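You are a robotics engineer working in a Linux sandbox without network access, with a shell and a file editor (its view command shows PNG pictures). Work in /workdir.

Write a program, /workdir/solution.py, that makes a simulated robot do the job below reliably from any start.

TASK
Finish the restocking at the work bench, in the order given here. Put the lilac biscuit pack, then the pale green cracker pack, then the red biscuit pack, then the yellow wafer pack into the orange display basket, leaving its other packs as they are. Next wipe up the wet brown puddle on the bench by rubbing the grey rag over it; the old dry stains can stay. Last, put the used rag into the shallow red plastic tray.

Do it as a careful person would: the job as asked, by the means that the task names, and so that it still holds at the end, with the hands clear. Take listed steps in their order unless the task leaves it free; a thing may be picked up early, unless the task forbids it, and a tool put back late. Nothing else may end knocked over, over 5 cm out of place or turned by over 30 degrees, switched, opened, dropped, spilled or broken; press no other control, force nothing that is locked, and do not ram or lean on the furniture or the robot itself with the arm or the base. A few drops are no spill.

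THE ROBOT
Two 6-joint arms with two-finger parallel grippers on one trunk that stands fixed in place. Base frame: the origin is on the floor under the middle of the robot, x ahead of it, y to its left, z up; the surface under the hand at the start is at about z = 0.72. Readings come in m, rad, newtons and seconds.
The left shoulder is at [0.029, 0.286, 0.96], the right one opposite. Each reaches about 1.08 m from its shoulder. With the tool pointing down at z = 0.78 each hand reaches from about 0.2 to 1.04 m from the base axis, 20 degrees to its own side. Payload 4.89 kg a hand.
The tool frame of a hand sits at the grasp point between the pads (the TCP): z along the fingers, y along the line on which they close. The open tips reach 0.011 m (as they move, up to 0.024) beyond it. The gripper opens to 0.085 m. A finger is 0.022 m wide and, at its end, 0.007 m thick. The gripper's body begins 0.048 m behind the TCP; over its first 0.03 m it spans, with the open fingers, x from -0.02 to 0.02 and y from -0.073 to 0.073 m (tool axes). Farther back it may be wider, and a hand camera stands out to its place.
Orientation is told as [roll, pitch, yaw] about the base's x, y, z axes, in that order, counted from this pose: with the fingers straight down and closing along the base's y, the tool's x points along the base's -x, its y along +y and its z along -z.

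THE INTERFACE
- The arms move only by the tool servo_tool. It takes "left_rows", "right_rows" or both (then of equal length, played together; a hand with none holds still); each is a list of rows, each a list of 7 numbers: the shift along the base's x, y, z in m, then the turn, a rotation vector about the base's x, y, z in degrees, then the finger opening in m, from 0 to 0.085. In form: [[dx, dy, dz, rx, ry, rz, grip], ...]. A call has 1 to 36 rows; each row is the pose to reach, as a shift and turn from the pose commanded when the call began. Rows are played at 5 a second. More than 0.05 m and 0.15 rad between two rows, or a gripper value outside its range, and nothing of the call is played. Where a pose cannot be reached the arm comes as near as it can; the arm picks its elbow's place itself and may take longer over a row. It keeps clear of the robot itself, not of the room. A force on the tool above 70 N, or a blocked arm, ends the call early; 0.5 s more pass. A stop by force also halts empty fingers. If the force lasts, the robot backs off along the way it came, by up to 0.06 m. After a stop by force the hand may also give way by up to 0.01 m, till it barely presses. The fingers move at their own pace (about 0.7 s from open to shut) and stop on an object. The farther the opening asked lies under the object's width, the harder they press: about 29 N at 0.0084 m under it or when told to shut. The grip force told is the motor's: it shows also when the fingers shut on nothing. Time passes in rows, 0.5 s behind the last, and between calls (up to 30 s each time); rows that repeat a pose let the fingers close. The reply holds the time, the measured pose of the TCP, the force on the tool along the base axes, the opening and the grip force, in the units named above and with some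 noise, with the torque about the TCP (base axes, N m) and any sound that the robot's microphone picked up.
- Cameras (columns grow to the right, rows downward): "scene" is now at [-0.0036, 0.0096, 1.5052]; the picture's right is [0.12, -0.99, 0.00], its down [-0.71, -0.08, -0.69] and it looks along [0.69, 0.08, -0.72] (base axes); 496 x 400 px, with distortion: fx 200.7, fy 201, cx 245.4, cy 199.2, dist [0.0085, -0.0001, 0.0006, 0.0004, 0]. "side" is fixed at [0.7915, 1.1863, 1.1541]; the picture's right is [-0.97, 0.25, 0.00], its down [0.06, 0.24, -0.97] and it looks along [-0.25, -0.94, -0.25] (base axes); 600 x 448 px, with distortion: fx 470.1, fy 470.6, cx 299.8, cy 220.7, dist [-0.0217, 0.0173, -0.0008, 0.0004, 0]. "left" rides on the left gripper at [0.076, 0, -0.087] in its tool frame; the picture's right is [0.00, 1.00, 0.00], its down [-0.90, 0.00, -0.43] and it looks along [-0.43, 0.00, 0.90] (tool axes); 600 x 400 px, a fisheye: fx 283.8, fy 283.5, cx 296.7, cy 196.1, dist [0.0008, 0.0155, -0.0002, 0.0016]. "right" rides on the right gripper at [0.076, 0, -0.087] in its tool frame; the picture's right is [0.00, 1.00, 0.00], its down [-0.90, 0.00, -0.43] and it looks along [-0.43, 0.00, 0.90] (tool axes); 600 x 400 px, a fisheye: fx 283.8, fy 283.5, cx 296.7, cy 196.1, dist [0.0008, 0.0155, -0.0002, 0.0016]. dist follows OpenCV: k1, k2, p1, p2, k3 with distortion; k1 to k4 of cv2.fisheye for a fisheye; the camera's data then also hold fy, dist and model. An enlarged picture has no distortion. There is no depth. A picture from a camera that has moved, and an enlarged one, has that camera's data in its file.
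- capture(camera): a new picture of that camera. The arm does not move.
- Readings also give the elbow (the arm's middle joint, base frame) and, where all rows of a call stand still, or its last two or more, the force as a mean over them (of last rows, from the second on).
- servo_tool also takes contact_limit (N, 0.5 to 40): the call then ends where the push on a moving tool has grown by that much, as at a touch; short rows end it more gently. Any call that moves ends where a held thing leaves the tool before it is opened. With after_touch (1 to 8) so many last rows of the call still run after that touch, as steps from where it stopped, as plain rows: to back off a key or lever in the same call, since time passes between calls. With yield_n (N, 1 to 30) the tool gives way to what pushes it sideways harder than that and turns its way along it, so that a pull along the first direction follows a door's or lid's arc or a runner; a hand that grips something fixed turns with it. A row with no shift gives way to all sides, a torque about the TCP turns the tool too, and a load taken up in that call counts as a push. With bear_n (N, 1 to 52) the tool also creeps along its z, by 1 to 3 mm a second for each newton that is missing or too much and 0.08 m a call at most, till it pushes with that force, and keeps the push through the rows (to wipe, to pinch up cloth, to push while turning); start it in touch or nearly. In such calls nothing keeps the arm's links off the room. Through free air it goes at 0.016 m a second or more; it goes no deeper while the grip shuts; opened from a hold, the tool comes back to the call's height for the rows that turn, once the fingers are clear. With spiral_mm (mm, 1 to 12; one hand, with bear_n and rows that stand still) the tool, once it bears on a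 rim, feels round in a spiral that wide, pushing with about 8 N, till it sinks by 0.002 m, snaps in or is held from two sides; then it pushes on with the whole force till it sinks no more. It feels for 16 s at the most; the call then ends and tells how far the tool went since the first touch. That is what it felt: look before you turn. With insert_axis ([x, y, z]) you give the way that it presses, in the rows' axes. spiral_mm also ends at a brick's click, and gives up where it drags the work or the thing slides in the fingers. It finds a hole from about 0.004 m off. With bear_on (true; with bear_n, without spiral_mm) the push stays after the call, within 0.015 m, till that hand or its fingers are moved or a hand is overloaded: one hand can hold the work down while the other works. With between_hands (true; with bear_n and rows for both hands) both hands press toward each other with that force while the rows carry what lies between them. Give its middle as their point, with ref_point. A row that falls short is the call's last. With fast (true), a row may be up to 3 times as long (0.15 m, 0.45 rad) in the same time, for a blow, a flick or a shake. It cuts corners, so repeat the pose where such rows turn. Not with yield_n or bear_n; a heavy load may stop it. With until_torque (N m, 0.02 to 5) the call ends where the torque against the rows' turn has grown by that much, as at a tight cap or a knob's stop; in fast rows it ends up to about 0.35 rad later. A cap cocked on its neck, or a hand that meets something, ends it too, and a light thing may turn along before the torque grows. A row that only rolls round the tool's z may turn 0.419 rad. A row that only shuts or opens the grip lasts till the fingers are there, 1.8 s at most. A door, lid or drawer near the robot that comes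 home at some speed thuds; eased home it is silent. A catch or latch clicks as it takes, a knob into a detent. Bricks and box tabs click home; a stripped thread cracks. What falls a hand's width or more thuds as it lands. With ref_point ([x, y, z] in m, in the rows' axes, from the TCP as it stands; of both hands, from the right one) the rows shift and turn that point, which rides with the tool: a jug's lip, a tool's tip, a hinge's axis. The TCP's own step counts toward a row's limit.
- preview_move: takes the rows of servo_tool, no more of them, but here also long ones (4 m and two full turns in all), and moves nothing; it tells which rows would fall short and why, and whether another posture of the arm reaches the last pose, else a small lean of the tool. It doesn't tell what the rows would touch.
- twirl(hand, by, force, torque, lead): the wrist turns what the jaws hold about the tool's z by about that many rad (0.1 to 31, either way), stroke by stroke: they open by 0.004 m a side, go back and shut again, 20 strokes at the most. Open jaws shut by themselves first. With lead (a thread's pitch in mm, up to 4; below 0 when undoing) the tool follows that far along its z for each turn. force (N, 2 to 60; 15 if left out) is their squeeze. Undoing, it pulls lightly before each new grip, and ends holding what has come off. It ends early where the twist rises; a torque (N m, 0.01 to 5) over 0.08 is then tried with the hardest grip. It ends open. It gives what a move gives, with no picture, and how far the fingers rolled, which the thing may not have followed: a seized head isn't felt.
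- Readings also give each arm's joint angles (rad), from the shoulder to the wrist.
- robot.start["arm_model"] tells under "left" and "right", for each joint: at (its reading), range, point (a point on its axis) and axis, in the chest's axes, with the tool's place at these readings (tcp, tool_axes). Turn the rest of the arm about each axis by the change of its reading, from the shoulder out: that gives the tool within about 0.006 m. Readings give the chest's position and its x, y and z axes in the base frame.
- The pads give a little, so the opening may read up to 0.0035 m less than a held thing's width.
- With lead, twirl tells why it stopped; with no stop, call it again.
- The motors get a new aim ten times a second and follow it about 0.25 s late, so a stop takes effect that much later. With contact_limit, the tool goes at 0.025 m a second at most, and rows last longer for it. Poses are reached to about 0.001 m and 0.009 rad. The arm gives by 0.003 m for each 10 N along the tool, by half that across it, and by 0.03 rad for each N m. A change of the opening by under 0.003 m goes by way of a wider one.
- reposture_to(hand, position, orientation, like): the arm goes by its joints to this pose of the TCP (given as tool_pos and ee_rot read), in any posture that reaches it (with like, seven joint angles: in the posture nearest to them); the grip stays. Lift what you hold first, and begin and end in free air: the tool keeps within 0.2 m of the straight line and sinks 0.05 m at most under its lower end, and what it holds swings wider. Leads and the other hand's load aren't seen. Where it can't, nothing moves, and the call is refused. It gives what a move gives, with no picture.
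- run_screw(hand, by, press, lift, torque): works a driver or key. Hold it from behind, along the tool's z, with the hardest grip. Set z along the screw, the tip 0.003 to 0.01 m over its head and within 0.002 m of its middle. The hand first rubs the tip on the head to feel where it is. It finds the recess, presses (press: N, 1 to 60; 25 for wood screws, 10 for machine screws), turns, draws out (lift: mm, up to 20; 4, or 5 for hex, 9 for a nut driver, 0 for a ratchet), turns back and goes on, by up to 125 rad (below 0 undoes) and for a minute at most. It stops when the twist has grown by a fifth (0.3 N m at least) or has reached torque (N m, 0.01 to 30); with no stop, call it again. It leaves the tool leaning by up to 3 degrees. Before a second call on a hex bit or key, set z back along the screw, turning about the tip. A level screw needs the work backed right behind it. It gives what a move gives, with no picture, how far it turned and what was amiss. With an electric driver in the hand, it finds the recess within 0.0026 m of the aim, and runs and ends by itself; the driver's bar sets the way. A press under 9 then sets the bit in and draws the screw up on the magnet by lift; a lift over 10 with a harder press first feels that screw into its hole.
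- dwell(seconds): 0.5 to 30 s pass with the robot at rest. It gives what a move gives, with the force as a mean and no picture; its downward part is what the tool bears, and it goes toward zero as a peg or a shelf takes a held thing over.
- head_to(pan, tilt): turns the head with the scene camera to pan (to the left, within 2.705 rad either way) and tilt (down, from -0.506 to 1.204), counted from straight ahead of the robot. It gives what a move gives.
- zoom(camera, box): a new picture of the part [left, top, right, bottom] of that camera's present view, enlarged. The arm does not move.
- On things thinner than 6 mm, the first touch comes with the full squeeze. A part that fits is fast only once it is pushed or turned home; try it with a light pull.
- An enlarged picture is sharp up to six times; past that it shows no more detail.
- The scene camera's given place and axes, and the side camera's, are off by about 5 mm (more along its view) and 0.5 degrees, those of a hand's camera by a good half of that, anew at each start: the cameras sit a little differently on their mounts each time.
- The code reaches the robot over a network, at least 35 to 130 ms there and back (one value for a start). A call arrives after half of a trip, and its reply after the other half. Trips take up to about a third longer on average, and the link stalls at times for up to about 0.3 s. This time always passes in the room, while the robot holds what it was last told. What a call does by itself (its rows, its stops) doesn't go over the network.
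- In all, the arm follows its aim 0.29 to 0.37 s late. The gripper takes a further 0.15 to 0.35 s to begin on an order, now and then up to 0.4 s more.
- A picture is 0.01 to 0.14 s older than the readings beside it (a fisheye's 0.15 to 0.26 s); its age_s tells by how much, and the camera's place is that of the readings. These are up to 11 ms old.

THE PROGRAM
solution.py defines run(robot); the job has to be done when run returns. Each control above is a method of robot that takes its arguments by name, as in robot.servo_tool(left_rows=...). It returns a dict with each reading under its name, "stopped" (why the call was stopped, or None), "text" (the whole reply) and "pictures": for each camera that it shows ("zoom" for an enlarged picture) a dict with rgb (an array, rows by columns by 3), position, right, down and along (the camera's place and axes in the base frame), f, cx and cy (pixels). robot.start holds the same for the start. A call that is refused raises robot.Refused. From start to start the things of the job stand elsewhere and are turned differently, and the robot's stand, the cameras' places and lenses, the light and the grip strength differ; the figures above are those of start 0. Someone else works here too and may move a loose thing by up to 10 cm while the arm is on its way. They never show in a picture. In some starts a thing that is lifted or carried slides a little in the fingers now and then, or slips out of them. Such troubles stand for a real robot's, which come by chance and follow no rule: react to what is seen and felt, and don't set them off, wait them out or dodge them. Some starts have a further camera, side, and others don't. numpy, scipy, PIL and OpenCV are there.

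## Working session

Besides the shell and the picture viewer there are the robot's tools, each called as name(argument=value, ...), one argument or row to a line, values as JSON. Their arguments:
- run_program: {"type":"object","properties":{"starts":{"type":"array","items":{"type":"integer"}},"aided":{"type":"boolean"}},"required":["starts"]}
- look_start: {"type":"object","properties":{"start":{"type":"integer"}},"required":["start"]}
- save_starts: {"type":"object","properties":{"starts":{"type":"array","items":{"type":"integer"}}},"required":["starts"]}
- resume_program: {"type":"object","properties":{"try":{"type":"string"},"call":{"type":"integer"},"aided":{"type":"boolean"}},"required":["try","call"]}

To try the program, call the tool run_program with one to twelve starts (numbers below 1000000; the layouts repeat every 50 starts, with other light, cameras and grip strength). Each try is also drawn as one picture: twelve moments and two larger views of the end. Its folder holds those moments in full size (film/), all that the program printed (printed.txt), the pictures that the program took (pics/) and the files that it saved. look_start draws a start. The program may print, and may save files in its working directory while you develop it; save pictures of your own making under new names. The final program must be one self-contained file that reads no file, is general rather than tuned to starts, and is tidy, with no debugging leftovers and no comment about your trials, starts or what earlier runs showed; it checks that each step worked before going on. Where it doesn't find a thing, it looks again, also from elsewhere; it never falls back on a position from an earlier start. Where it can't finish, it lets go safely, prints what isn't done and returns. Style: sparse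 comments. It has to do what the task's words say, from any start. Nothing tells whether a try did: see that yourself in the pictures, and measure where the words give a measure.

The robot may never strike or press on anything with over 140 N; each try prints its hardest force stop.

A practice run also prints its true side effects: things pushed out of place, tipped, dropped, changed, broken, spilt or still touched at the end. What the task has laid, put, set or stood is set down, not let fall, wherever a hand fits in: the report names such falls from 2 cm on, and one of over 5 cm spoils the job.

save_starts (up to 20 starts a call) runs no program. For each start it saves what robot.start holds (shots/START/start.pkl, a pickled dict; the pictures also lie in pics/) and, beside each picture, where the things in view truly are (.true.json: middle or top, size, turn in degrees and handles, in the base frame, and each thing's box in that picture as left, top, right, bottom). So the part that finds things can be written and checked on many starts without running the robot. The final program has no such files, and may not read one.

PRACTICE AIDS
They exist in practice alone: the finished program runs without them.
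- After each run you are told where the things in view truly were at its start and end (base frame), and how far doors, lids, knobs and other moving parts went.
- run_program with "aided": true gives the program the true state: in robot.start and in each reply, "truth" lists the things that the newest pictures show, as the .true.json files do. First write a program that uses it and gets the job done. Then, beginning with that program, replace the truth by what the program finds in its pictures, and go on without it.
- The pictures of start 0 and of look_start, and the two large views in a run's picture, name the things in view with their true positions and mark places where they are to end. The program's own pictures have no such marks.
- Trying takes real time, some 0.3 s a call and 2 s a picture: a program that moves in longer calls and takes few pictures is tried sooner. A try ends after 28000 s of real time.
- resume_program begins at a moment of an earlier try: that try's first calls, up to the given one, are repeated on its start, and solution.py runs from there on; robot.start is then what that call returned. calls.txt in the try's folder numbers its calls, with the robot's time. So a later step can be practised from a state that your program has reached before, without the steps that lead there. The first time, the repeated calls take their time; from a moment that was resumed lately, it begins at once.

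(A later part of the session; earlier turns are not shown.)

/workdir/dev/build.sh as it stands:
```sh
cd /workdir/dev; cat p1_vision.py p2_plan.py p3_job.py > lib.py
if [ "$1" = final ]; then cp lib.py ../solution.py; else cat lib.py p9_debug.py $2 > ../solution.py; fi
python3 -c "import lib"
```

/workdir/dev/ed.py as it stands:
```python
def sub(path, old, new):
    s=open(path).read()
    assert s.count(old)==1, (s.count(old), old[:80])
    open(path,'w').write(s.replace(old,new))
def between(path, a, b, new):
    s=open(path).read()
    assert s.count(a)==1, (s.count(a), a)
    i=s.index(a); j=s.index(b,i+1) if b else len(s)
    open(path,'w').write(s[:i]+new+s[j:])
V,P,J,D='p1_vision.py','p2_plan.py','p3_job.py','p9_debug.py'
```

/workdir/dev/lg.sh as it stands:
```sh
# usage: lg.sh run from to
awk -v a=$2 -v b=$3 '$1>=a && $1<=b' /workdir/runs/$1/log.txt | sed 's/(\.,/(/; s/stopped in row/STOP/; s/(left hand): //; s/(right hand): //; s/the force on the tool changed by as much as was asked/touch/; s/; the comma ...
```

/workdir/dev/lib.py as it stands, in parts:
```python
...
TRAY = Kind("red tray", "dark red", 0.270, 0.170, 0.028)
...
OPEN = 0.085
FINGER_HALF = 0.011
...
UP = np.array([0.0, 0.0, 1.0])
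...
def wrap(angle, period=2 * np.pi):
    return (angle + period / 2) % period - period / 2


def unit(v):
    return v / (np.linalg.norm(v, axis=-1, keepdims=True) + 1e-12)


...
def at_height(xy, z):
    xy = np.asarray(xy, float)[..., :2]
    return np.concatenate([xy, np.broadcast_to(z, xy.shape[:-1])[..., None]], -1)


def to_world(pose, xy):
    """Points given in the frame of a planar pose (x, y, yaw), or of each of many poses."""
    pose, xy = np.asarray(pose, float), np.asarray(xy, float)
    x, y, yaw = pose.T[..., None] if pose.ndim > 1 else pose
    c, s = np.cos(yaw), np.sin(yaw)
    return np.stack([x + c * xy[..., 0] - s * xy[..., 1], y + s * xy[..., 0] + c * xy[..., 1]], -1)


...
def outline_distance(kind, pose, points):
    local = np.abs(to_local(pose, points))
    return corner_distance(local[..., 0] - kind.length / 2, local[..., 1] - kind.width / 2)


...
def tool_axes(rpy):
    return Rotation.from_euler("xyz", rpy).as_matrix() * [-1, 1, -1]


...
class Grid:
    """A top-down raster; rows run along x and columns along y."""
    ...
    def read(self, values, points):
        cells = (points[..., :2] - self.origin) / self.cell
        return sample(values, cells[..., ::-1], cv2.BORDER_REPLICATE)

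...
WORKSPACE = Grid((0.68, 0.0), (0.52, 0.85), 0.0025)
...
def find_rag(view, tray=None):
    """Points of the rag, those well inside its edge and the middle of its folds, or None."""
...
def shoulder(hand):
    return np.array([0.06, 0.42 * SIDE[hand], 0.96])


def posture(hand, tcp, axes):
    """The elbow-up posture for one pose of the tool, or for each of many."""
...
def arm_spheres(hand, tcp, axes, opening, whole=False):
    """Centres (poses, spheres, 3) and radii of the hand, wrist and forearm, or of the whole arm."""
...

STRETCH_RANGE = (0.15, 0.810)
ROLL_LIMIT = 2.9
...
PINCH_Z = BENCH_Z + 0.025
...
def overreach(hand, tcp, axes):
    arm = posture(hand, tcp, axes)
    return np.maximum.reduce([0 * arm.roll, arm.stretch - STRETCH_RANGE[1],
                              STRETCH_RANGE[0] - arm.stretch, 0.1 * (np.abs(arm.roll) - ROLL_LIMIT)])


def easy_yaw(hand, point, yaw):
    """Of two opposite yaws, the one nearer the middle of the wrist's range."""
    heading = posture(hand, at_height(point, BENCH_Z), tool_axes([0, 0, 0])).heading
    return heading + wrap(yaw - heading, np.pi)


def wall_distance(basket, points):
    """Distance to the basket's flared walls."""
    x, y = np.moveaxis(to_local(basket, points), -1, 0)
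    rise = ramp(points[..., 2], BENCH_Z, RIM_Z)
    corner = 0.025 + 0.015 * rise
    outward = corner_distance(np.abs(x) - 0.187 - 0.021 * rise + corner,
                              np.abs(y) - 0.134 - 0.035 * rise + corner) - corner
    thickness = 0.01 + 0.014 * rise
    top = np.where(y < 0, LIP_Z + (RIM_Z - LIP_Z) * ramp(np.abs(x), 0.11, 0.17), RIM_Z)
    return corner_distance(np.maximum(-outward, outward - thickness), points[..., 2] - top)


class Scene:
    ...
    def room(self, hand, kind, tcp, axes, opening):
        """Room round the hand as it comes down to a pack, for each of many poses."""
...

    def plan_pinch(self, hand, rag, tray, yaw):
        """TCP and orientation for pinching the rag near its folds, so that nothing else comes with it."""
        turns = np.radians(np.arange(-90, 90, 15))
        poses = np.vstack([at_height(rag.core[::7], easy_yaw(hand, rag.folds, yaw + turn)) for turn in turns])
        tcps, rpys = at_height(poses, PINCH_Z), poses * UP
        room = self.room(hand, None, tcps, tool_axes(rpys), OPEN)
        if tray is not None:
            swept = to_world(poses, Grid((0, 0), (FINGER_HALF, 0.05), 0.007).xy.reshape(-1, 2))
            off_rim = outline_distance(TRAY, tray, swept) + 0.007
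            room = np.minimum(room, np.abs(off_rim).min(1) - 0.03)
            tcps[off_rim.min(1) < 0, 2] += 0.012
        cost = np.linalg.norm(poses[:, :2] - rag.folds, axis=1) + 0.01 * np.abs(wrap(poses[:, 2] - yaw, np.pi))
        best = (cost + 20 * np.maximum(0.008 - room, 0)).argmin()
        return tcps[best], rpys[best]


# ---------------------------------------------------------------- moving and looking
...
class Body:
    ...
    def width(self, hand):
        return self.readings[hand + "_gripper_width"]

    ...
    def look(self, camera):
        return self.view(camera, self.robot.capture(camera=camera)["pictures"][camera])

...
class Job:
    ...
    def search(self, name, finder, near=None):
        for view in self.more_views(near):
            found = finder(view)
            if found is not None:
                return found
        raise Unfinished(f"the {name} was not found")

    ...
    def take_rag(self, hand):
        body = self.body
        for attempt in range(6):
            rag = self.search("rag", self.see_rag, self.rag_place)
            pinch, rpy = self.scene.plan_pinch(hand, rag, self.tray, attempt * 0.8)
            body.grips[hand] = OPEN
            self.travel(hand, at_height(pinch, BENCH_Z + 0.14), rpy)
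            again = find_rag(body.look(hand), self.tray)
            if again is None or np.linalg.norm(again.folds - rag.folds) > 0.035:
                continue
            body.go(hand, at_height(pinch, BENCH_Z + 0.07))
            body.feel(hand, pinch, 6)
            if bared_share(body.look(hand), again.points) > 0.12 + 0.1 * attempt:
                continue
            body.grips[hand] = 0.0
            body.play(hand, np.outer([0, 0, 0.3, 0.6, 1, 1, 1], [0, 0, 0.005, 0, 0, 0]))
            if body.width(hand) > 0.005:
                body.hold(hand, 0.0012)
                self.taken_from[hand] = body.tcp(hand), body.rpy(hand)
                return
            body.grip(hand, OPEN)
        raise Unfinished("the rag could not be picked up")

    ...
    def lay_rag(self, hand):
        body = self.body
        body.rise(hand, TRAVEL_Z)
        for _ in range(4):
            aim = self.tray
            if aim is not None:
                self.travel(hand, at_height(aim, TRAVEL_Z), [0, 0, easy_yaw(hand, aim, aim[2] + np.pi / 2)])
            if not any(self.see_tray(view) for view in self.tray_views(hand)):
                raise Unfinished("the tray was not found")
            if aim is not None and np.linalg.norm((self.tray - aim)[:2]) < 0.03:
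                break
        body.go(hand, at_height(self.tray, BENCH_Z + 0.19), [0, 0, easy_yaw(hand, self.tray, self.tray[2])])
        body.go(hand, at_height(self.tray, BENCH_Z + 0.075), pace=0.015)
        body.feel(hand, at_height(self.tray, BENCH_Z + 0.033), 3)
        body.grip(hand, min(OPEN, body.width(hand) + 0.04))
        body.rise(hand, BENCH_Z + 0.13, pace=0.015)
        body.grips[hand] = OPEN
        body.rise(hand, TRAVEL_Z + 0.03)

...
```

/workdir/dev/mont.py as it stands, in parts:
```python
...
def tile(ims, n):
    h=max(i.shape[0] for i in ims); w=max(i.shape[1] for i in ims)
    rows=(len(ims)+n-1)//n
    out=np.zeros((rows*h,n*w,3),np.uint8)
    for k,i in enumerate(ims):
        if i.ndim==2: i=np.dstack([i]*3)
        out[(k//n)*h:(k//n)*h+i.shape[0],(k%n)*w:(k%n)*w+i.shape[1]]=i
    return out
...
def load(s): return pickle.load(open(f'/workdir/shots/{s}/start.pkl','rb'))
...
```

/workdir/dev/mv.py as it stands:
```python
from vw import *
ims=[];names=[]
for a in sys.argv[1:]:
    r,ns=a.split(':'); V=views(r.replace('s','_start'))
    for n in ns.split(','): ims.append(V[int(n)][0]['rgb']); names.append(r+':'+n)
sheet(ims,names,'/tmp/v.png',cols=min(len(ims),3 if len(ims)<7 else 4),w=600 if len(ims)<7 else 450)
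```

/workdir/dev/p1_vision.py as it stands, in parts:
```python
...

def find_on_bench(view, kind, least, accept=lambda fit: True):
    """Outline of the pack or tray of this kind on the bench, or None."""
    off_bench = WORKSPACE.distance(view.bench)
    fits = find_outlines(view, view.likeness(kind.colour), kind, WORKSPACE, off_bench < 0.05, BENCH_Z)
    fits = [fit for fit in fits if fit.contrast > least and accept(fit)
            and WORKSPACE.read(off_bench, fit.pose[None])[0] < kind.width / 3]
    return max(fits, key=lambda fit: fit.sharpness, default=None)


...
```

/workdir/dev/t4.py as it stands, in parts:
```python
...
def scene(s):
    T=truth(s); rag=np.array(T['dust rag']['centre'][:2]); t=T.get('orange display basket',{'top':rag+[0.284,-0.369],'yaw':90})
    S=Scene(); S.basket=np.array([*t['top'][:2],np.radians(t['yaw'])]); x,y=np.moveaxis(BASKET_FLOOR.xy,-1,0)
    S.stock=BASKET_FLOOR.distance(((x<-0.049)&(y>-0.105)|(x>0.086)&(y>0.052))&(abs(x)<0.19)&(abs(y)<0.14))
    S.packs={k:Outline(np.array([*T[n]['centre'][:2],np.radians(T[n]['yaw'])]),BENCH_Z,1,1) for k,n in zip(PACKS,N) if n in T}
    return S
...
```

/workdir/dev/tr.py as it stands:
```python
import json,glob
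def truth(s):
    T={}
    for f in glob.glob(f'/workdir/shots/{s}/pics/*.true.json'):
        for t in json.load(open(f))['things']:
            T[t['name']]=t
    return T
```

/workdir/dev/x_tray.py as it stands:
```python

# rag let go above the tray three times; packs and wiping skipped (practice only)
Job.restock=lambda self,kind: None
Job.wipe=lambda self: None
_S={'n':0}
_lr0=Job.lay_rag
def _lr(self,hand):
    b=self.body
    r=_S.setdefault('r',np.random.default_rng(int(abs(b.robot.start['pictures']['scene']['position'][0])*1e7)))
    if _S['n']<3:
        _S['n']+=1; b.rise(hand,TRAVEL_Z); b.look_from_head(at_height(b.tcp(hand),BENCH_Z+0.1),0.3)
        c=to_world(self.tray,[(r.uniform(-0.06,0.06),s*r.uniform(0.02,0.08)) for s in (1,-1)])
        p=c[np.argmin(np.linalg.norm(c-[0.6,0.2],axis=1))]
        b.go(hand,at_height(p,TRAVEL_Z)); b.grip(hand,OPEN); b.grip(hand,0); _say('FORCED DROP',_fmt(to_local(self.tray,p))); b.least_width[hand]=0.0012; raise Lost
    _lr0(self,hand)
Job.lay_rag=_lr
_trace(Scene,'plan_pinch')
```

```bash
cd /workdir/dev && cat > e4.py <<'EOF'
from ed import *
sub(P,"STRETCH_RANGE = (0.15, 0.810)","STRETCH_RANGE = (0.172, 0.810)")
sub(P,'''def wall_distance(''','''def upright(hand, point, yaw):
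    """Orientation for one yaw or many, leaned just enough to keep the wrist off the shoulder."""
    axis = np.cross(UP, unit(at_height(point[:2] - shoulder(hand)[:2], 0)))
    for angle in np.arange(0, 0.5, 0.02):
        lean = Rotation.from_rotvec(angle * axis)
        if posture(hand, at_height(point, PINCH_Z), tool_axes(lean.as_euler("xyz"))).stretch > 0.185:
            break
    return (lean * Rotation.from_rotvec(np.multiply.outer(easy_yaw(hand, point, yaw), UP))).as_euler("xyz")


def wall_distance(''')
between(P,'''        turns = np.radians(np.arange(-90, 90, 15))''','''        room = self.room(hand, None''','''        spots, rpys = rag.core[::7], upright(hand, rag.folds, yaw + np.radians(np.arange(-90, 90, 15)))
        tcps, rpys = at_height(np.tile(spots, (len(rpys), 1)), PINCH_Z), np.repeat(rpys, len(spots), 0)
        poses = at_height(tcps, rpys[:, 2])
''')
sub(J,'''            again = find_rag(body.look(hand), self.tray)
            if again is None or np.linalg.norm(again.folds - rag.folds) > 0.035:
''','''            again = find_rag(body.look(hand), self.tray) or rag
            if np.linalg.norm(again.folds - rag.folds) > 0.035 + 0.015 * attempt:
''')
sub(J,"[0, 0, easy_yaw(hand, self.tray, self.tray[2])])","upright(hand, self.tray, self.tray[2]))")
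EOF
python3 e4.py; sh build.sh; python3 - <<'EOF'
from lib import *
np.set_printoptions(precision=3,suppress=True)
for p in ([0.324,0.369,1.57],[0.31,0.4,1.39],[0.29,0.45,0.3],[0.45,0.3,2.0]):
    p=np.array(p); r=upright('left',p,p[2]); print(p,r,[round(float(posture('left',at_height(p,z),tool_axes(r)).stretch),3) for z in (0.75,0.8,0.91,0.99)], posture('left',at_height(p,0.964),tool_axes([0,0,0])).stretch)
print(upright('left',p,np.arange(3.)))
EOF
OMP_NUM_THREADS=1 python3 t4.py 19 21 30 32 33; sh build.sh x x_tray.py
```

```text
[0.324 0.369 1.57 ] [ 0.177 -0.034  1.567] [0.189, 0.206, 0.274, 0.338] 0.2797046437674137
[0.31 0.4  1.39] [0.259 0.026 1.393] [0.192, 0.21, 0.278, 0.342] 0.2702961338976612
[0.29 0.45 0.3 ] [0.056 0.315 0.309] [0.188, 0.206, 0.276, 0.341] 0.261715449604133
[0.45 0.3  2.  ] [ 0.     0.    -1.142] [0.287, 0.297, 0.344, 0.394] 0.37679860322087616
[[ 0.     0.     0.   ]
 [ 0.     0.     1.   ]
 [ 0.     0.    -1.142]]
start 19 [ 91.   2. 157.]: l c22 r20 l8 [106. -54.] t11 | l c22 r20 l-3 [32. -4.] t11 | l c22 r20 l-6 [34. -4.] t24 | l c22 r20 l-8 [109. -51.] t20 | 4.3s
start 21 [101.  -3. 157.]: r c13 r20 l-16 [20. 54.] t11 | r c17 r20 l12 [19. 49.] t22 | r c16 r20 l18 [25. 53.] t35 | r c20 r20 l15 [19. 51.] t44 | 5.5s
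start 30 [ 96.   2. 157.]: l c20 r20 l13 [ 96. -33.] t11 | l c17 r16 l12 [17. 44.] t11 | l c21 r20 l-15 [ 96. -39.] t24 | l c18 r20 l-10 [28. 32.] t20 | 4.6s
start 32 [ 96.  -3. 157.]: r c17 r20 l-13 [20. 47.] t11 | l c15 r20 l-9 [102. -35.] t11 | r c15 r20 l14 [31. 43.] t24 | r c19 r20 l8 [19. 47.] t33 | 4.0s
start 33 [ 91.  -3. 157.]: l c22 r20 l10 [104. -42.] t11 | l c20 r20 l8 [29. 12.] t11 | l c22 r20 l-9 [103. -42.] t24 | r c22 r20 l-7 [28.  9.] t20 | 3.8s
```

run_program(
  starts=[78,19,1],
)

```text
start 78: the program ran to its end; ended at 148 s after 78 calls; force stops 0; side effects: red tray was pushed out of place; rag was laid on the spill, not wiped over it; picture: runs/018_start78/film.png
truly, at the start (base frame, m): tea biscuit pack middle [0.656, -0.112, 0.725], turned -135.0 degrees; cracker pack middle [0.382, -0.12, 0.725], turned -166.0 degrees; cream biscuit pack middle [0.488, -0.261, 0.727], turned 126.0 degrees; wafer pack middle [0.689, -0.343, 0.725], turned 71.0 degrees; dust rag middle [0.676, 0.337, 0.733], its own corners [[0.678, 0.314, 0.723], [0.546, 0.342, 0.723], [0.74, 0.469, 0.724], [0.765, 0.236, 0.725]], 62% lying open; red tray top [0.326, 0.361, 0.724], turned 93.0 degrees
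truly, at the end (base frame, m): tea biscuit pack middle [0.656, -0.112, 0.725], turned -135.0 degrees; cracker pack middle [0.382, -0.12, 0.725], turned -166.0 degrees; cream biscuit pack middle [0.488, -0.261, 0.727], turned 126.0 degrees; wafer pack middle [0.689, -0.343, 0.725], turned 71.0 degrees; dust rag middle [0.298, 0.405, 0.749], its own corners [[0.331, 0.418, 0.727], [0.24, 0.383, 0.733], [0.316, 0.445, 0.779], [0.332, 0.432, 0.743]], 23% lying open; red tray top [0.308, 0.415, 0.724], turned 77.0 degrees; crisp bag middle [0.675, -0.64, 0.745], turned 94.0 degrees; plastic tray middle [0.308, 0.415, 0.734], turned 77.0 degrees; sponge middle [0.37, -0.77, 0.736]; cardboard tray middle [0.676, -0.715, 0.759], turned 90.0 degrees; cake bar middle [0.6, -0.8, 0.733], turned 96.0 degrees

start 19: the program ran to its end; ended at 155 s after 80 calls; force stops 0; side effects: none; picture: runs/018_start19/film.png
truly, at the start (base frame, m): tea biscuit pack middle [0.615, 0.055, 0.725], turned 16.0 degrees; orange display basket top [0.91, 0.018, 0.726], turned 90.0 degrees; cracker pack middle [0.353, -0.352, 0.725], turned -49.0 degrees; cream biscuit pack middle [0.458, -0.118, 0.727], turned -155.0 degrees; wafer pack middle [0.493, -0.38, 0.725], turned 14.0 degrees; dust rag middle [0.626, 0.387, 0.733], its own corners [[0.628, 0.364, 0.723], [0.496, 0.392, 0.723], [0.69, 0.519, 0.724], [0.715, 0.286, 0.725]], 62% lying open; red tray top [0.324, 0.369, 0.724], turned 90.0 degrees
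truly, at the end (base frame, m): tea biscuit pack middle [0.615, 0.055, 0.725], turned 16.0 degrees; cracker pack middle [0.353, -0.352, 0.725], turned -49.0 degrees; cream biscuit pack middle [0.458, -0.118, 0.727], turned -155.0 degrees; wafer pack middle [0.493, -0.38, 0.725], turned 14.0 degrees; dust rag middle [0.322, 0.318, 0.748], its own corners [[0.385, 0.406, 0.741], [0.34, 0.337, 0.727], [0.323, 0.372, 0.727], [0.325, 0.32, 0.761]], 21% lying open; red tray top [0.321, 0.355, 0.724], turned 93.0 degrees; crisp bag middle [0.625, -0.59, 0.745], turned 94.0 degrees; cardboard tray middle [0.626, -0.665, 0.759], turned 90.0 degrees; cake bar middle [0.55, -0.75, 0.733], turned 96.0 degrees; sponge middle [0.32, -0.72, 0.736]; plastic tray middle [0.321, 0.355, 0.734], turned 93.0 degrees; sandwich biscuit pack middle [0.7, -0.745, 0.731], turned 94.0 degrees

start 1: the program ran to its end; ended at 164 s after 85 calls; force stops 0; side effects: red tray was pushed out of place; rag was laid on the spill, not wiped over it; picture: runs/018_start1/film.png
truly, at the start (base frame, m): tea biscuit pack middle [0.64, -0.043, 0.725], turned -68.0 degrees; orange display basket top [0.91, -0.032, 0.726], turned 90.0 degrees; cracker pack middle [0.298, -0.107, 0.725], turned -47.0 degrees; cream biscuit pack middle [0.452, -0.256, 0.727], turned -169.0 degrees; wafer pack middle [0.503, -0.436, 0.725], turned -10.0 degrees; dust rag middle [0.626, 0.337, 0.733], its own corners [[0.628, 0.314, 0.723], [0.496, 0.342, 0.723], [0.69, 0.469, 0.724], [0.715, 0.236, 0.725]], 62% lying open; red tray top [0.312, 0.311, 0.724], turned 123.0 degrees; sandwich biscuit pack middle [0.804, -0.141, 0.753], turned 88.0 degrees; sandwich biscuit pack middle [0.819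, -0.138, 0.753], turned 88.0 degrees; sandwich biscuit pack middle [0.835, -0.14, 0.753], turned 88.0 degrees; sandwich biscuit pack middle [0.85, -0.142, 0.753], turned 88.0 degrees; sandwich biscuit pack middle [0.866, -0.141, 0.753], turned 88.0 degrees; crisp bag middle [0.895, -0.309, 0.741], turned 91.0 degrees; sandwich biscuit pack middle [0.882, -0.145, 0.753], turned 89.0 degrees; sandwich biscuit pack middle [0.897, -0.144, 0.753], turned 89.0 degrees; sandwich biscuit pack middle [0.913, -0.14, 0.753], turned 89.0 degrees
truly, at the end (base frame, m): tea biscuit pack middle [0.64, -0.043, 0.725], turned -68.0 degrees; orange display basket top [0.91, -0.032, 0.726], turned 90.0 degrees; cracker pack middle [0.298, -0.107, 0.725], turned -47.0 degrees; cream biscuit pack middle [0.452, -0.256, 0.727], turned -169.0 degrees; wafer pack middle [0.503, -0.436, 0.725], turned -10.0 degrees; dust rag middle [0.299, 0.389, 0.745], its own corners [[0.25, 0.286, 0.728], [0.348, 0.428, 0.737], [0.253, 0.362, 0.756], [0.27, 0.329, 0.745]], 23% lying open; red tray top [0.294, 0.362, 0.724], turned 114.0 degrees; crisp bag middle [0.625, -0.64, 0.745], turned 94.0 degrees; cardboard tray middle [0.626, -0.715, 0.759], turned 90.0 degrees; cake bar middle [0.55, -0.8, 0.733], turned 96.0 degrees; sponge middle [0.32, -0.77, 0.736]; plastic tray middle [0.294, 0.362, 0.734], turned 114.0 degrees
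```

```bash
cd /workdir/dev && for s in 018_start78 018_start1 017_start26 018_start19; do echo == $s; grep "plan_pinch\|FORCED\|dark red.*-> (" ../runs/$s/log.txt | sed 's/plan_pinch.*->/pinch/; s/find_on_bench//' | cut -c1-90; done; python3 mv.py 018s78:9,10,11,12,13,14,15,16,17,18,19,20
```

```text
== 018_start78
  19.1  (V0,dark red,0.5500) -> ([0.326 0.360 1.618],0.7200,0.8888,2.1163)
  19.1  (V0,dark red,0.6000) -> ([0.326 0.360 1.618],0.7200,0.8888,2.1163)
  30.9 pinch ([0.663 0.335 0.745],[0.000 0.000 -0.000])
  54.0 FORCED DROP [0.057 -0.045]
  57.9  (V10,dark red,0.5500) -> ([0.324 0.360 1.613],0.7200,0.7856,2.0173)
  57.9 pinch ([0.393 0.448 0.757],[0.019 0.078 0.263])
  80.2 FORCED DROP [-0.040 -0.061]
  84.1  (V14,dark red,0.5500) -> ([0.308 0.408 1.342],0.7200,0.7761,2.0448)
  84.1 pinch ([0.408 0.290 0.745],[0.000 0.040 -0.262])
 107.2 FORCED DROP [0.055 -0.072]
 111.2  (V18,dark red,0.5500) -> ([0.308 0.407 1.349],0.7200,0.7946,2.0540)
 111.2 pinch ([0.380 0.460 0.757],[0.021 0.034 0.524])
 128.1  (V21,dark red,0.4000) -> ([0.307 0.414 1.334],0.7200,0.8886,2.3261)
 143.5  (V22,dark red,0.5500) -> ([0.308 0.415 1.338],0.7200,0.9625,2.4855)
== 018_start1
  20.1  (V0,dark red,0.5500) -> ([0.312 0.315 2.144],0.7200,0.7666,1.8191)
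  20.1  (V0,dark red,0.6000) -> ([0.312 0.315 2.144],0.7200,0.7666,1.8191)
  31.9 pinch ([0.615 0.345 0.745],[0.000 0.000 0.000])
  57.4 FORCED DROP [-0.016 -0.031]
  61.3 pinch ([0.398 0.358 0.745],[0.090 0.079 0.527])
  87.4 FORCED DROP [0.004 -0.020]
  91.9  (V14,dark red,0.5500) -> ([0.299 0.331 2.073],0.7200,0.9943,2.5362)
  91.9 pinch ([0.255 0.283 0.757],[0.218 0.208 0.285])
 114.6 FORCED DROP [0.028 -0.060]
 119.1  (V18,dark red,0.5500) -> ([0.292 0.364 1.996],0.7200,0.8349,2.1528)
 119.1 pinch ([0.403 0.408 0.745],[0.099 0.126 0.530])
 143.7  (V23,dark red,0.4000) -> ([0.300 0.362 1.998],0.7200,0.5881,1.3214)
 159.5  (V24,dark red,0.5500) -> ([0.294 0.363 1.993],0.7200,0.9476,2.4094)
== 017_start26
  18.8  (V0,dark red,0.5500) -> ([0.363 0.320 0.924],0.7200,0.6408,1.5841)
  18.8  (V0,dark red,0.6000) -> ([0.363 0.320 0.924],0.7200,0.6408,1.5841)
  31.8 pinch ([0.663 0.335 0.745],[0.000 0.000 0.000])
  56.2 FORCED DROP [-0.050 -0.057]
  60.2  (V10,dark red,0.5500) -> ([0.363 0.321 0.914],0.7200,0.8428,2.1720)
  60.2 pinch ([0.400 0.203 0.745],[0.000 0.000 -0.524])
  85.8 FORCED DROP [-0.017 -0.079]
  90.4  (V14,dark red,0.5500) -> ([0.353 0.329 0.898],0.7200,0.8530,2.2426)
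  90.4 pinch ([0.393 0.210 0.745],[0.000 0.000 -0.785])
 113.9 FORCED DROP [-0.009 -0.021]
 118.7  (V18,dark red,0.5500) -> ([0.342 0.338 0.882],0.7200,0.9375,2.4277)
 118.7 pinch ([0.303 0.263 0.757],[0.000 0.000 0.262])
 137.0  (V21,dark red,0.4000) -> ([0.342 0.338 0.881],0.7200,0.8931,2.3055)
 152.7  (V22,dark red,0.5500) -> ([0.339 0.342 0.885],0.7200,0.9358,2.3926)
== 018_start19
  19.8  (V1,dark red,0.6000) -> ([0.319 0.360 1.582],0.7200,0.7491,1.5659)
  29.1 pinch ([0.613 0.390 0.745],[0.000 0.000 0.000])
  55.5 FORCED DROP [-0.042 -0.034]
  59.5  (V10,dark red,0.5500) -> ([0.322 0.369 4.714],0.7200,0.8389,2.1259)
  59.5 pinch ([0.420 0.330 0.745],[0.059 0.191 0.006])
  83.1 FORCED DROP [0.052 0.065]
  87.1  (V14,dark red,0.5500) -> ([0.319 0.359 1.461],0.7200,0.8399,2.1865)
  87.1 pinch ([0.410 0.287 0.745],[0.005 0.060 -0.262])
 110.4 FORCED DROP [0.032 -0.065]
 114.6  (V18,dark red,0.5500) -> ([0.317 0.352 1.600],0.7200,0.8557,2.2405)
 114.6 pinch ([0.413 0.402 0.745],[0.001 0.060 0.000])
 132.5  (V22,dark red,0.4000) -> ([0.327 0.354 1.634],0.7200,0.6180,1.5022)
 149.8  (V23,dark red,0.5500) -> ([0.320 0.352 1.634],0.7200,1.0000,2.5910)
```

View /tmp/v.png

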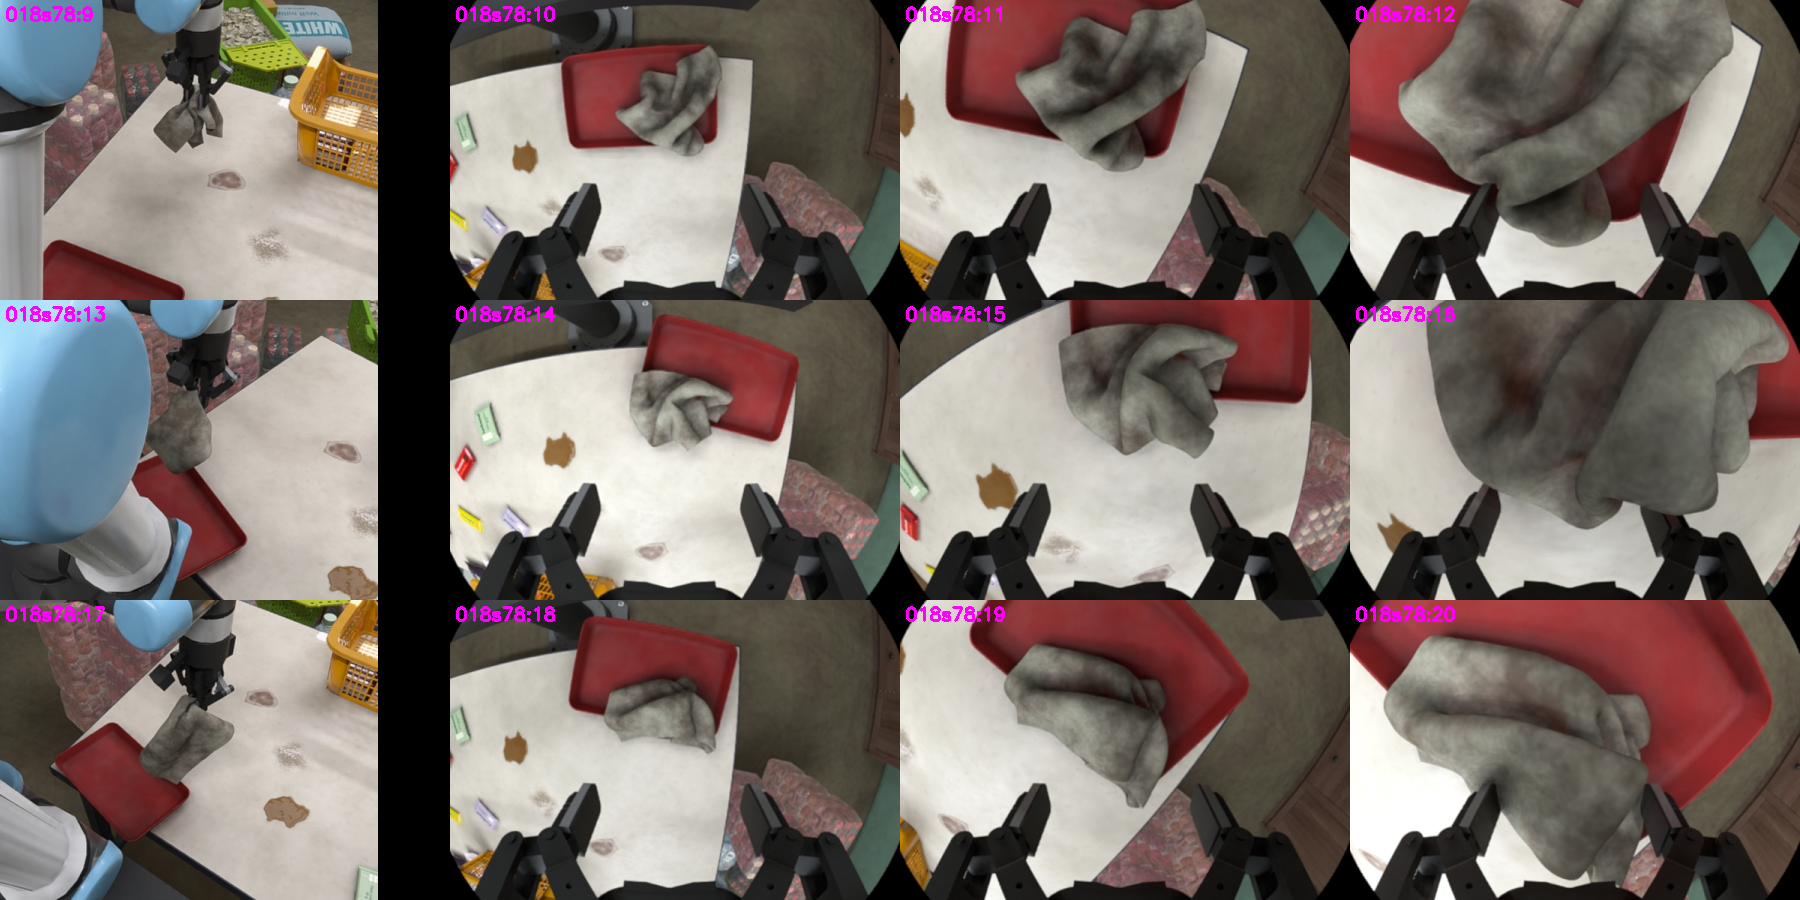

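```bash
cd /workdir/dev && python3 - <<'EOF'
import pickle,numpy as np
from lib import *
b,s,c=pickle.load(open('../runs/018_start78/scene.pkl','rb')); print('tray centre is clutter:',WORKSPACE.read(c,np.array([[0.326,0.361]])))
from ed import *
between(P,'    def plan_pinch(',None,'''    def plan_pinch(self, hand, rag, tray, yaw):
        """TCP and orientation for pinching the rag near its folds, away from the basket and the tray's rim."""
        spots, rpys = rag.core[::7], upright(hand, rag.folds, yaw + np.radians(np.arange(-90, 90, 15)))
        tcps, rpys = at_height(np.tile(spots, (len(rpys), 1)), PINCH_Z), np.repeat(rpys, len(spots), 0)
        axes = tool_axes(rpys)
        points, radii = arm_spheres(hand, tcps, axes, OPEN)
        room = (wall_distance(self.basket, points) - radii).min(1)
        cost = np.linalg.norm(tcps[:, :2] - rag.folds, axis=1) + 0.01 * np.abs(wrap(rpys[:, 2] - yaw, np.pi)) \\
            + 20 * (np.maximum(0.01 - room, 0) + overreach(hand, tcps, axes))
        if tray is not None:
            swept = Grid((0, 0), (FINGER_HALF, 0.05), 0.007).xy.reshape(-1, 2)
            off_rim = outline_distance(TRAY, tray, to_world(at_height(tcps, rpys[:, 2]), swept)) + 0.007
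            cost += 4 * np.maximum(0.035 - np.maximum(off_rim.min(1), -off_rim.max(1)), 0)
            tcps[off_rim.min(1) < 0, 2] += 0.012
        return tcps[cost.argmin()], rpys[cost.argmin()]
''')
EOF
sh build.sh x x_tray.py
```

```text
tray centre is clutter: [1.]
```

run_program(
  starts=[78,1,26,28],
)

```text
start 78: the program ran to its end; ended at 203 s after 115 calls; force stops 0; side effects: rag was laid on the spill, not wiped over it; picture: runs/019_start78/film.png
truly, at the start (base frame, m): tea biscuit pack middle [0.656, -0.112, 0.725], turned -135.0 degrees; cracker pack middle [0.382, -0.12, 0.725], turned -166.0 degrees; cream biscuit pack middle [0.488, -0.261, 0.727], turned 126.0 degrees; wafer pack middle [0.689, -0.343, 0.725], turned 71.0 degrees; dust rag middle [0.676, 0.337, 0.733], its own corners [[0.678, 0.314, 0.723], [0.546, 0.342, 0.723], [0.74, 0.469, 0.724], [0.765, 0.236, 0.725]], 62% lying open; red tray top [0.326, 0.361, 0.724], turned 93.0 degrees
truly, at the end (base frame, m): tea biscuit pack middle [0.656, -0.112, 0.725], turned -135.0 degrees; cracker pack middle [0.382, -0.12, 0.725], turned -166.0 degrees; cream biscuit pack middle [0.488, -0.261, 0.727], turned 126.0 degrees; wafer pack middle [0.689, -0.343, 0.725], turned 71.0 degrees; dust rag middle [0.404, 0.416, 0.737], its own corners [[0.33, 0.31, 0.731], [0.289, 0.452, 0.727], [0.41, 0.412, 0.741], [0.432, 0.347, 0.723]], 45% lying open; red tray top [0.326, 0.361, 0.724], turned 93.0 degrees; crisp bag middle [0.675, -0.64, 0.745], turned 94.0 degrees; sponge middle [0.37, -0.77, 0.736]; cardboard tray middle [0.676, -0.715, 0.759], turned 90.0 degrees; plastic tray middle [0.326, 0.361, 0.734], turned 93.0 degrees; cake bar middle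 [0.6, -0.8, 0.733], turned 96.0 degrees
Stopped: the rag could not be picked up. Not done: put the rag into the tray.

start 1: the program ran to its end; ended at 153 s after 78 calls; force stops 0; side effects: rag was laid on the spill, not wiped over it; picture: runs/019_start1/film.png
truly, at the start (base frame, m): tea biscuit pack middle [0.64, -0.043, 0.725], turned -68.0 degrees; orange display basket top [0.91, -0.032, 0.726], turned 90.0 degrees; cracker pack middle [0.298, -0.107, 0.725], turned -47.0 degrees; cream biscuit pack middle [0.452, -0.256, 0.727], turned -169.0 degrees; wafer pack middle [0.503, -0.436, 0.725], turned -10.0 degrees; dust rag middle [0.626, 0.337, 0.733], its own corners [[0.628, 0.314, 0.723], [0.496, 0.342, 0.723], [0.69, 0.469, 0.724], [0.715, 0.236, 0.725]], 62% lying open; red tray top [0.312, 0.311, 0.724], turned 123.0 degrees; sandwich biscuit pack middle [0.804, -0.141, 0.753], turned 88.0 degrees; sandwich biscuit pack middle [0.819, -0.138, 0.753], turned 88.0 degrees; sandwich biscuit pack middle [0.835, -0.14, 0.753], turned 88.0 degrees; sandwich biscuit pack middle [0.85, -0.142, 0.753], turned 88.0 degrees; sandwich biscuit pack middle [0.866, -0.141, 0.753], turned 88.0 degrees; crisp bag middle [0.895, -0.309, 0.741], turned 91.0 degrees; sandwich biscuit pack middle [0.882, -0.145, 0.753], turned 89.0 degrees; sandwich biscuit pack middle [0.897, -0.144, 0.753], turned 89.0 degrees; sandwich biscuit pack middle [0.913, -0.14, 0.753], turned 89.0 degrees
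truly, at the end (base frame, m): tea biscuit pack middle [0.64, -0.043, 0.725], turned -68.0 degrees; orange display basket top [0.91, -0.032, 0.726], turned 90.0 degrees; cracker pack middle [0.298, -0.107, 0.725], turned -47.0 degrees; cream biscuit pack middle [0.452, -0.256, 0.727], turned -169.0 degrees; wafer pack middle [0.503, -0.436, 0.725], turned -10.0 degrees; dust rag middle [0.329, 0.305, 0.745], its own corners [[0.312, 0.413, 0.727], [0.296, 0.348, 0.727], [0.385, 0.311, 0.729], [0.336, 0.315, 0.727]], 28% lying open; red tray top [0.312, 0.311, 0.724], turned 123.0 degrees; crisp bag middle [0.625, -0.64, 0.745], turned 94.0 degrees; cardboard tray middle [0.626, -0.715, 0.759], turned 90.0 degrees; cake bar middle [0.55, -0.8, 0.733], turned 96.0 degrees; sponge middle [0.32, -0.77, 0.736]

start 26: the program ran to its end; ended at 153 s after 78 calls; force stops 0; side effects: rag was laid on the spill, not wiped over it; picture: runs/019_start26/film.png
truly, at the start (base frame, m): tea biscuit pack middle [0.524, -0.034, 0.725], turned -180.0 degrees; orange display basket top [0.96, -0.032, 0.726], turned 90.0 degrees; cracker pack middle [0.301, -0.138, 0.725], turned 164.0 degrees; cream biscuit pack middle [0.418, -0.253, 0.727], turned -90.0 degrees; wafer pack middle [0.541, -0.252, 0.725], turned -67.0 degrees; dust rag middle [0.676, 0.337, 0.733], its own corners [[0.678, 0.314, 0.723], [0.546, 0.342, 0.723], [0.74, 0.469, 0.724], [0.765, 0.236, 0.725]], 62% lying open; red tray top [0.365, 0.322, 0.724], turned 53.0 degrees; crisp bag middle [0.675, -0.64, 0.745], turned 94.0 degrees
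truly, at the end (base frame, m): tea biscuit pack middle [0.524, -0.034, 0.725], turned -180.0 degrees; orange display basket top [0.96, -0.032, 0.726], turned 90.0 degrees; cracker pack middle [0.301, -0.138, 0.725], turned 164.0 degrees; cream biscuit pack middle [0.418, -0.253, 0.727], turned -90.0 degrees; wafer pack middle [0.541, -0.252, 0.725], turned -67.0 degrees; dust rag middle [0.367, 0.34, 0.744], its own corners [[0.394, 0.361, 0.73], [0.348, 0.261, 0.732], [0.387, 0.394, 0.727], [0.452, 0.41, 0.729]], 30% lying open; red tray top [0.365, 0.322, 0.724], turned 53.0 degrees; crisp bag middle [0.675, -0.64, 0.745], turned 94.0 degrees; sponge middle [0.37, -0.77, 0.736]; cardboard tray middle [0.676, -0.715, 0.759], turned 90.0 degrees; plastic tray middle [0.365, 0.322, 0.734], turned 53.0 degrees; cake bar middle [0.6, -0.8, 0.733], turned 96.0 degrees

start 28: the program ran to its end; ended at 144 s after 81 calls; force stops 0; side effects: rag was laid on the spill, not wiped over it; picture: runs/019_start28/film.png
truly, at the start (base frame, m): tea biscuit pack middle [0.656, -0.112, 0.725], turned -135.0 degrees; cracker pack middle [0.382, -0.12, 0.725], turned -166.0 degrees; cream biscuit pack middle [0.488, -0.261, 0.727], turned 126.0 degrees; wafer pack middle [0.689, -0.343, 0.725], turned 71.0 degrees; dust rag middle [0.676, 0.337, 0.733], its own corners [[0.678, 0.314, 0.723], [0.546, 0.343, 0.723], [0.74, 0.47, 0.724], [0.765, 0.237, 0.725]], 62% lying open; red tray top [0.326, 0.361, 0.724], turned 93.0 degrees
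truly, at the end (base frame, m): tea biscuit pack middle [0.656, -0.112, 0.725], turned -135.0 degrees; cracker pack middle [0.382, -0.12, 0.725], turned -166.0 degrees; cream biscuit pack middle [0.488, -0.261, 0.727], turned 126.0 degrees; wafer pack middle [0.689, -0.343, 0.725], turned 71.0 degrees; dust rag middle [0.314, 0.378, 0.748], its own corners [[0.293, 0.336, 0.731], [0.327, 0.293, 0.728], [0.323, 0.323, 0.746], [0.328, 0.415, 0.727]], 28% lying open; red tray top [0.326, 0.361, 0.724], turned 93.0 degrees; crisp bag middle [0.675, -0.64, 0.745], turned 94.0 degrees; sponge middle [0.37, -0.77, 0.736]; cardboard tray middle [0.676, -0.715, 0.759], turned 90.0 degrees; plastic tray middle [0.326, 0.361, 0.734], turned 93.0 degrees; cake bar middle [0.6, -0.8, 0.733], turned 96.0 degrees
```

```bash
cd /workdir/dev && sh lg.sh 019_start78 100 203 400 | grep "plan_pinch\|play left 7  .*0\.7[4-7]\|contact_limit" | sed 's/plan_pinch.*->/pinch/' | cut -c1-140; grep -h "play left 7  \[[0-9. ]* 0\.7[4-7]" ../runs/019_start{1,26,28}/log.txt 2>/dev/null | cut -c1-120
```

```text
 107.8 pinch ([0.360 0.390 0.757],[0.000 0.000 -0.000])
 114.9   play left 8 {'contact_limit': 6} [0.360 0.390 0.756] [0.000 0.007 0.000] err1 F [-0.5, -0.4, -0.4] w 0.0852 0.0
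 118.7   play left 7  [0.360 0.390 0.763] [0.000 0.005 0.000] err2 F [-0.1, 0.2, -0.1] w 0.0001 33.0
 123.4 pinch ([0.360 0.388 0.757],[0.000 0.000 0.015])
 130.5   play left 8 {'contact_limit': 6} [0.359 0.387 0.757] [-0.004 0.000 0.011] err1 F [0.3, -0.1, 0.4] w 0.0855 0.0
 133.7   play left 7  [0.359 0.387 0.761] [-0.004 0.000 0.011] err1 F [-0.3, 0.2, -0.1] w 0.0 24.1
 138.4 pinch ([0.360 0.385 0.757],[0.000 0.000 0.029])
 145.8   play left 8 {'contact_limit': 6} [0.360 0.385 0.757] [0.005 -0.002 0.030] err0 F [0.6, 0.2, 0.2] w 0.0853 0.0
 149.0   play left 7  [0.360 0.385 0.761] [0.005 -0.002 0.030] err1 F [-0.2, 0.0, 0.5] w 0.0004 33.1
 153.9 pinch ([0.360 0.390 0.757],[0.000 0.000 0.044])
 161.1   play left 8 {'contact_limit': 6} [0.360 0.389 0.755] [0.003 0.002 0.044] err2 F [0.6, -0.1, -0.1] w 0.0852 0.1
 164.4   play left 7  [0.360 0.389 0.760] [0.003 0.000 0.044] err1 F [-0.2, 0.1, -0.4] w 0.0001 31.1
 169.3 pinch ([0.363 0.412 0.757],[0.000 0.000 0.058])
 176.5   play left 8 {'contact_limit': 6} [0.362 0.411 0.756] [-0.002 0.001 0.065] err2 F [-0.3, 0.4, 0.5] w 0.0849 0.0
 180.3   play left 7  [0.362 0.411 0.761] [0.000 0.002 0.063] err0 F [1.0, -0.2, -0.2] w 0.0031 41.0
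 185.2 pinch ([0.358 0.372 0.757],[0.000 0.000 0.073])
 192.3   play left 8 {'contact_limit': 6} [0.359 0.373 0.757] [-0.002 0.003 0.075] err2 F [0.5, -0.3, -0.9] w 0.0853 0.0
 195.7   play left 7  [0.358 0.373 0.762] [-0.002 0.003 0.073] err1 F [0.6, 0.2, 0.6] w 0.0028 40.5
  45.9   play left 7  [0.620 0.343 0.757] [-0.003 -0.004 -0.006] err5 F [-1.6, 1.7, 14.5] w 0.0131 37.1
  74.6   play left 7  [0.319 0.320 0.762] [0.051 0.153 0.005] err0 F [0.6, 0.2, 0.3] w 0.0081 34.3
 100.8   play left 7  [0.325 0.336 0.763] [0.103 0.092 0.531] err1 F [0.4, -0.1, 1.5] w 0.0098 34.3
 128.6   play left 7  [0.328 0.344 0.762] [0.059 0.077 0.530] err1 F [0.1, 0.4, -0.4] w 0.0081 30.8
  44.3   play left 7  [0.667 0.334 0.756] [-0.008 -0.007 0.002] err4 F [1.6, -3.1, 13.6] w 0.0189 35.0
  72.7   play left 7  [0.356 0.279 0.762] [0.002 0.000 -0.525] err1 F [0.7, 0.5, 0.3] w 0.0077 35.3
 100.9   play left 7  [0.451 0.220 0.751] [0.004 -0.002 -0.522] err0 F [-0.9, -0.2, 2.9] w 0.0118 33.8
 128.7   play left 7  [0.337 0.328 0.761] [-0.030 0.117 -0.525] err1 F [-0.1, -0.9, 1.0] w 0.0131 35.9
  41.9   play left 7  [0.665 0.337 0.757] [-0.012 -0.005 -0.002] err6 F [-0.3, -4.7, 17.4] w 0.0184 36.8
  67.8   play left 7  [0.338 0.405 0.762] [-0.016 0.142 0.002] err1 F [0.5, 0.5, 1.1] w 0.0142 37.2
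  93.9   play left 7  [0.322 0.323 0.761] [0.051 0.129 0.002] err1 F [-0.8, 0.0, 0.1] w 0.0121 39.3
 118.5   play left 7  [0.353 0.393 0.762] [0.002 0.040 0.007] err0 F [0.5, -0.7, -0.3] w 0.0109 41.4
```

```bash
cd /workdir/dev && python3 - <<'EOF'
from ed import *
sub(P,"def plan_pinch(self, hand, rag, tray, yaw):","def plan_pinch(self, hand, rag, tray, attempt):")
sub(P,'''        spots, rpys = rag.core[::7]''','''        yaw = 0.8 * attempt
        spots, rpys = rag.core[::7]''')
sub(P,"tcps[off_rim.min(1) < 0, 2] += 0.012","tcps[off_rim.min(1) < 0, 2] += max(0.011 - 0.004 * attempt, 0.003)")
sub(J,"self.tray, attempt * 0.8)","self.tray, attempt)")
sub(J,"if body.width(hand) > 0.005:","if body.width(hand) > (0.005 if attempt < 3 else 0.0025):")
EOF
sh build.sh; cat > slips.py <<'EOF'
import glob,re
for f in sorted(glob.glob('/workdir/runs/0*/log.txt')):
    L=open(f).read().split('\n'); pk=None
    for i,l in enumerate(L):
        if re.search(r' pick \(.*-> \(',l): pk=re.search(r'\[(\S+ \S+)',L[i-1])[1]; t0=float(l.split()[0])
        if 'left the tool' in l:
            nxt=next((x for x in L[i:] if ' locate ' in x),'')
            m=re.search(r'\(\.,(\w+)\) -> \(\[(\S+ \S+) \S+\],(\S+?),(\S+?),',nxt)
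            print(f.split('/')[3],'picked',pk,'stop',re.search(r'\[(\S+ \S+ \S+)\]',l)[1],'landed',m and m.groups())
EOF
python3 slips.py
```

```text
Traceback (most recent call last):
  File "/workdir/dev/slips.py", line 5, in <module>
    if re.search(r' pick \(.*-> \(',l): pk=re.search(r'\[(\S+ \S+)',L[i-1])[1]; t0=float(l.split()[0])
                                           ~~~~~~~~~~~~~~~~~~~~~~~~~~~~~~~~^^^
TypeError: 'NoneType' object is not subscriptable
```

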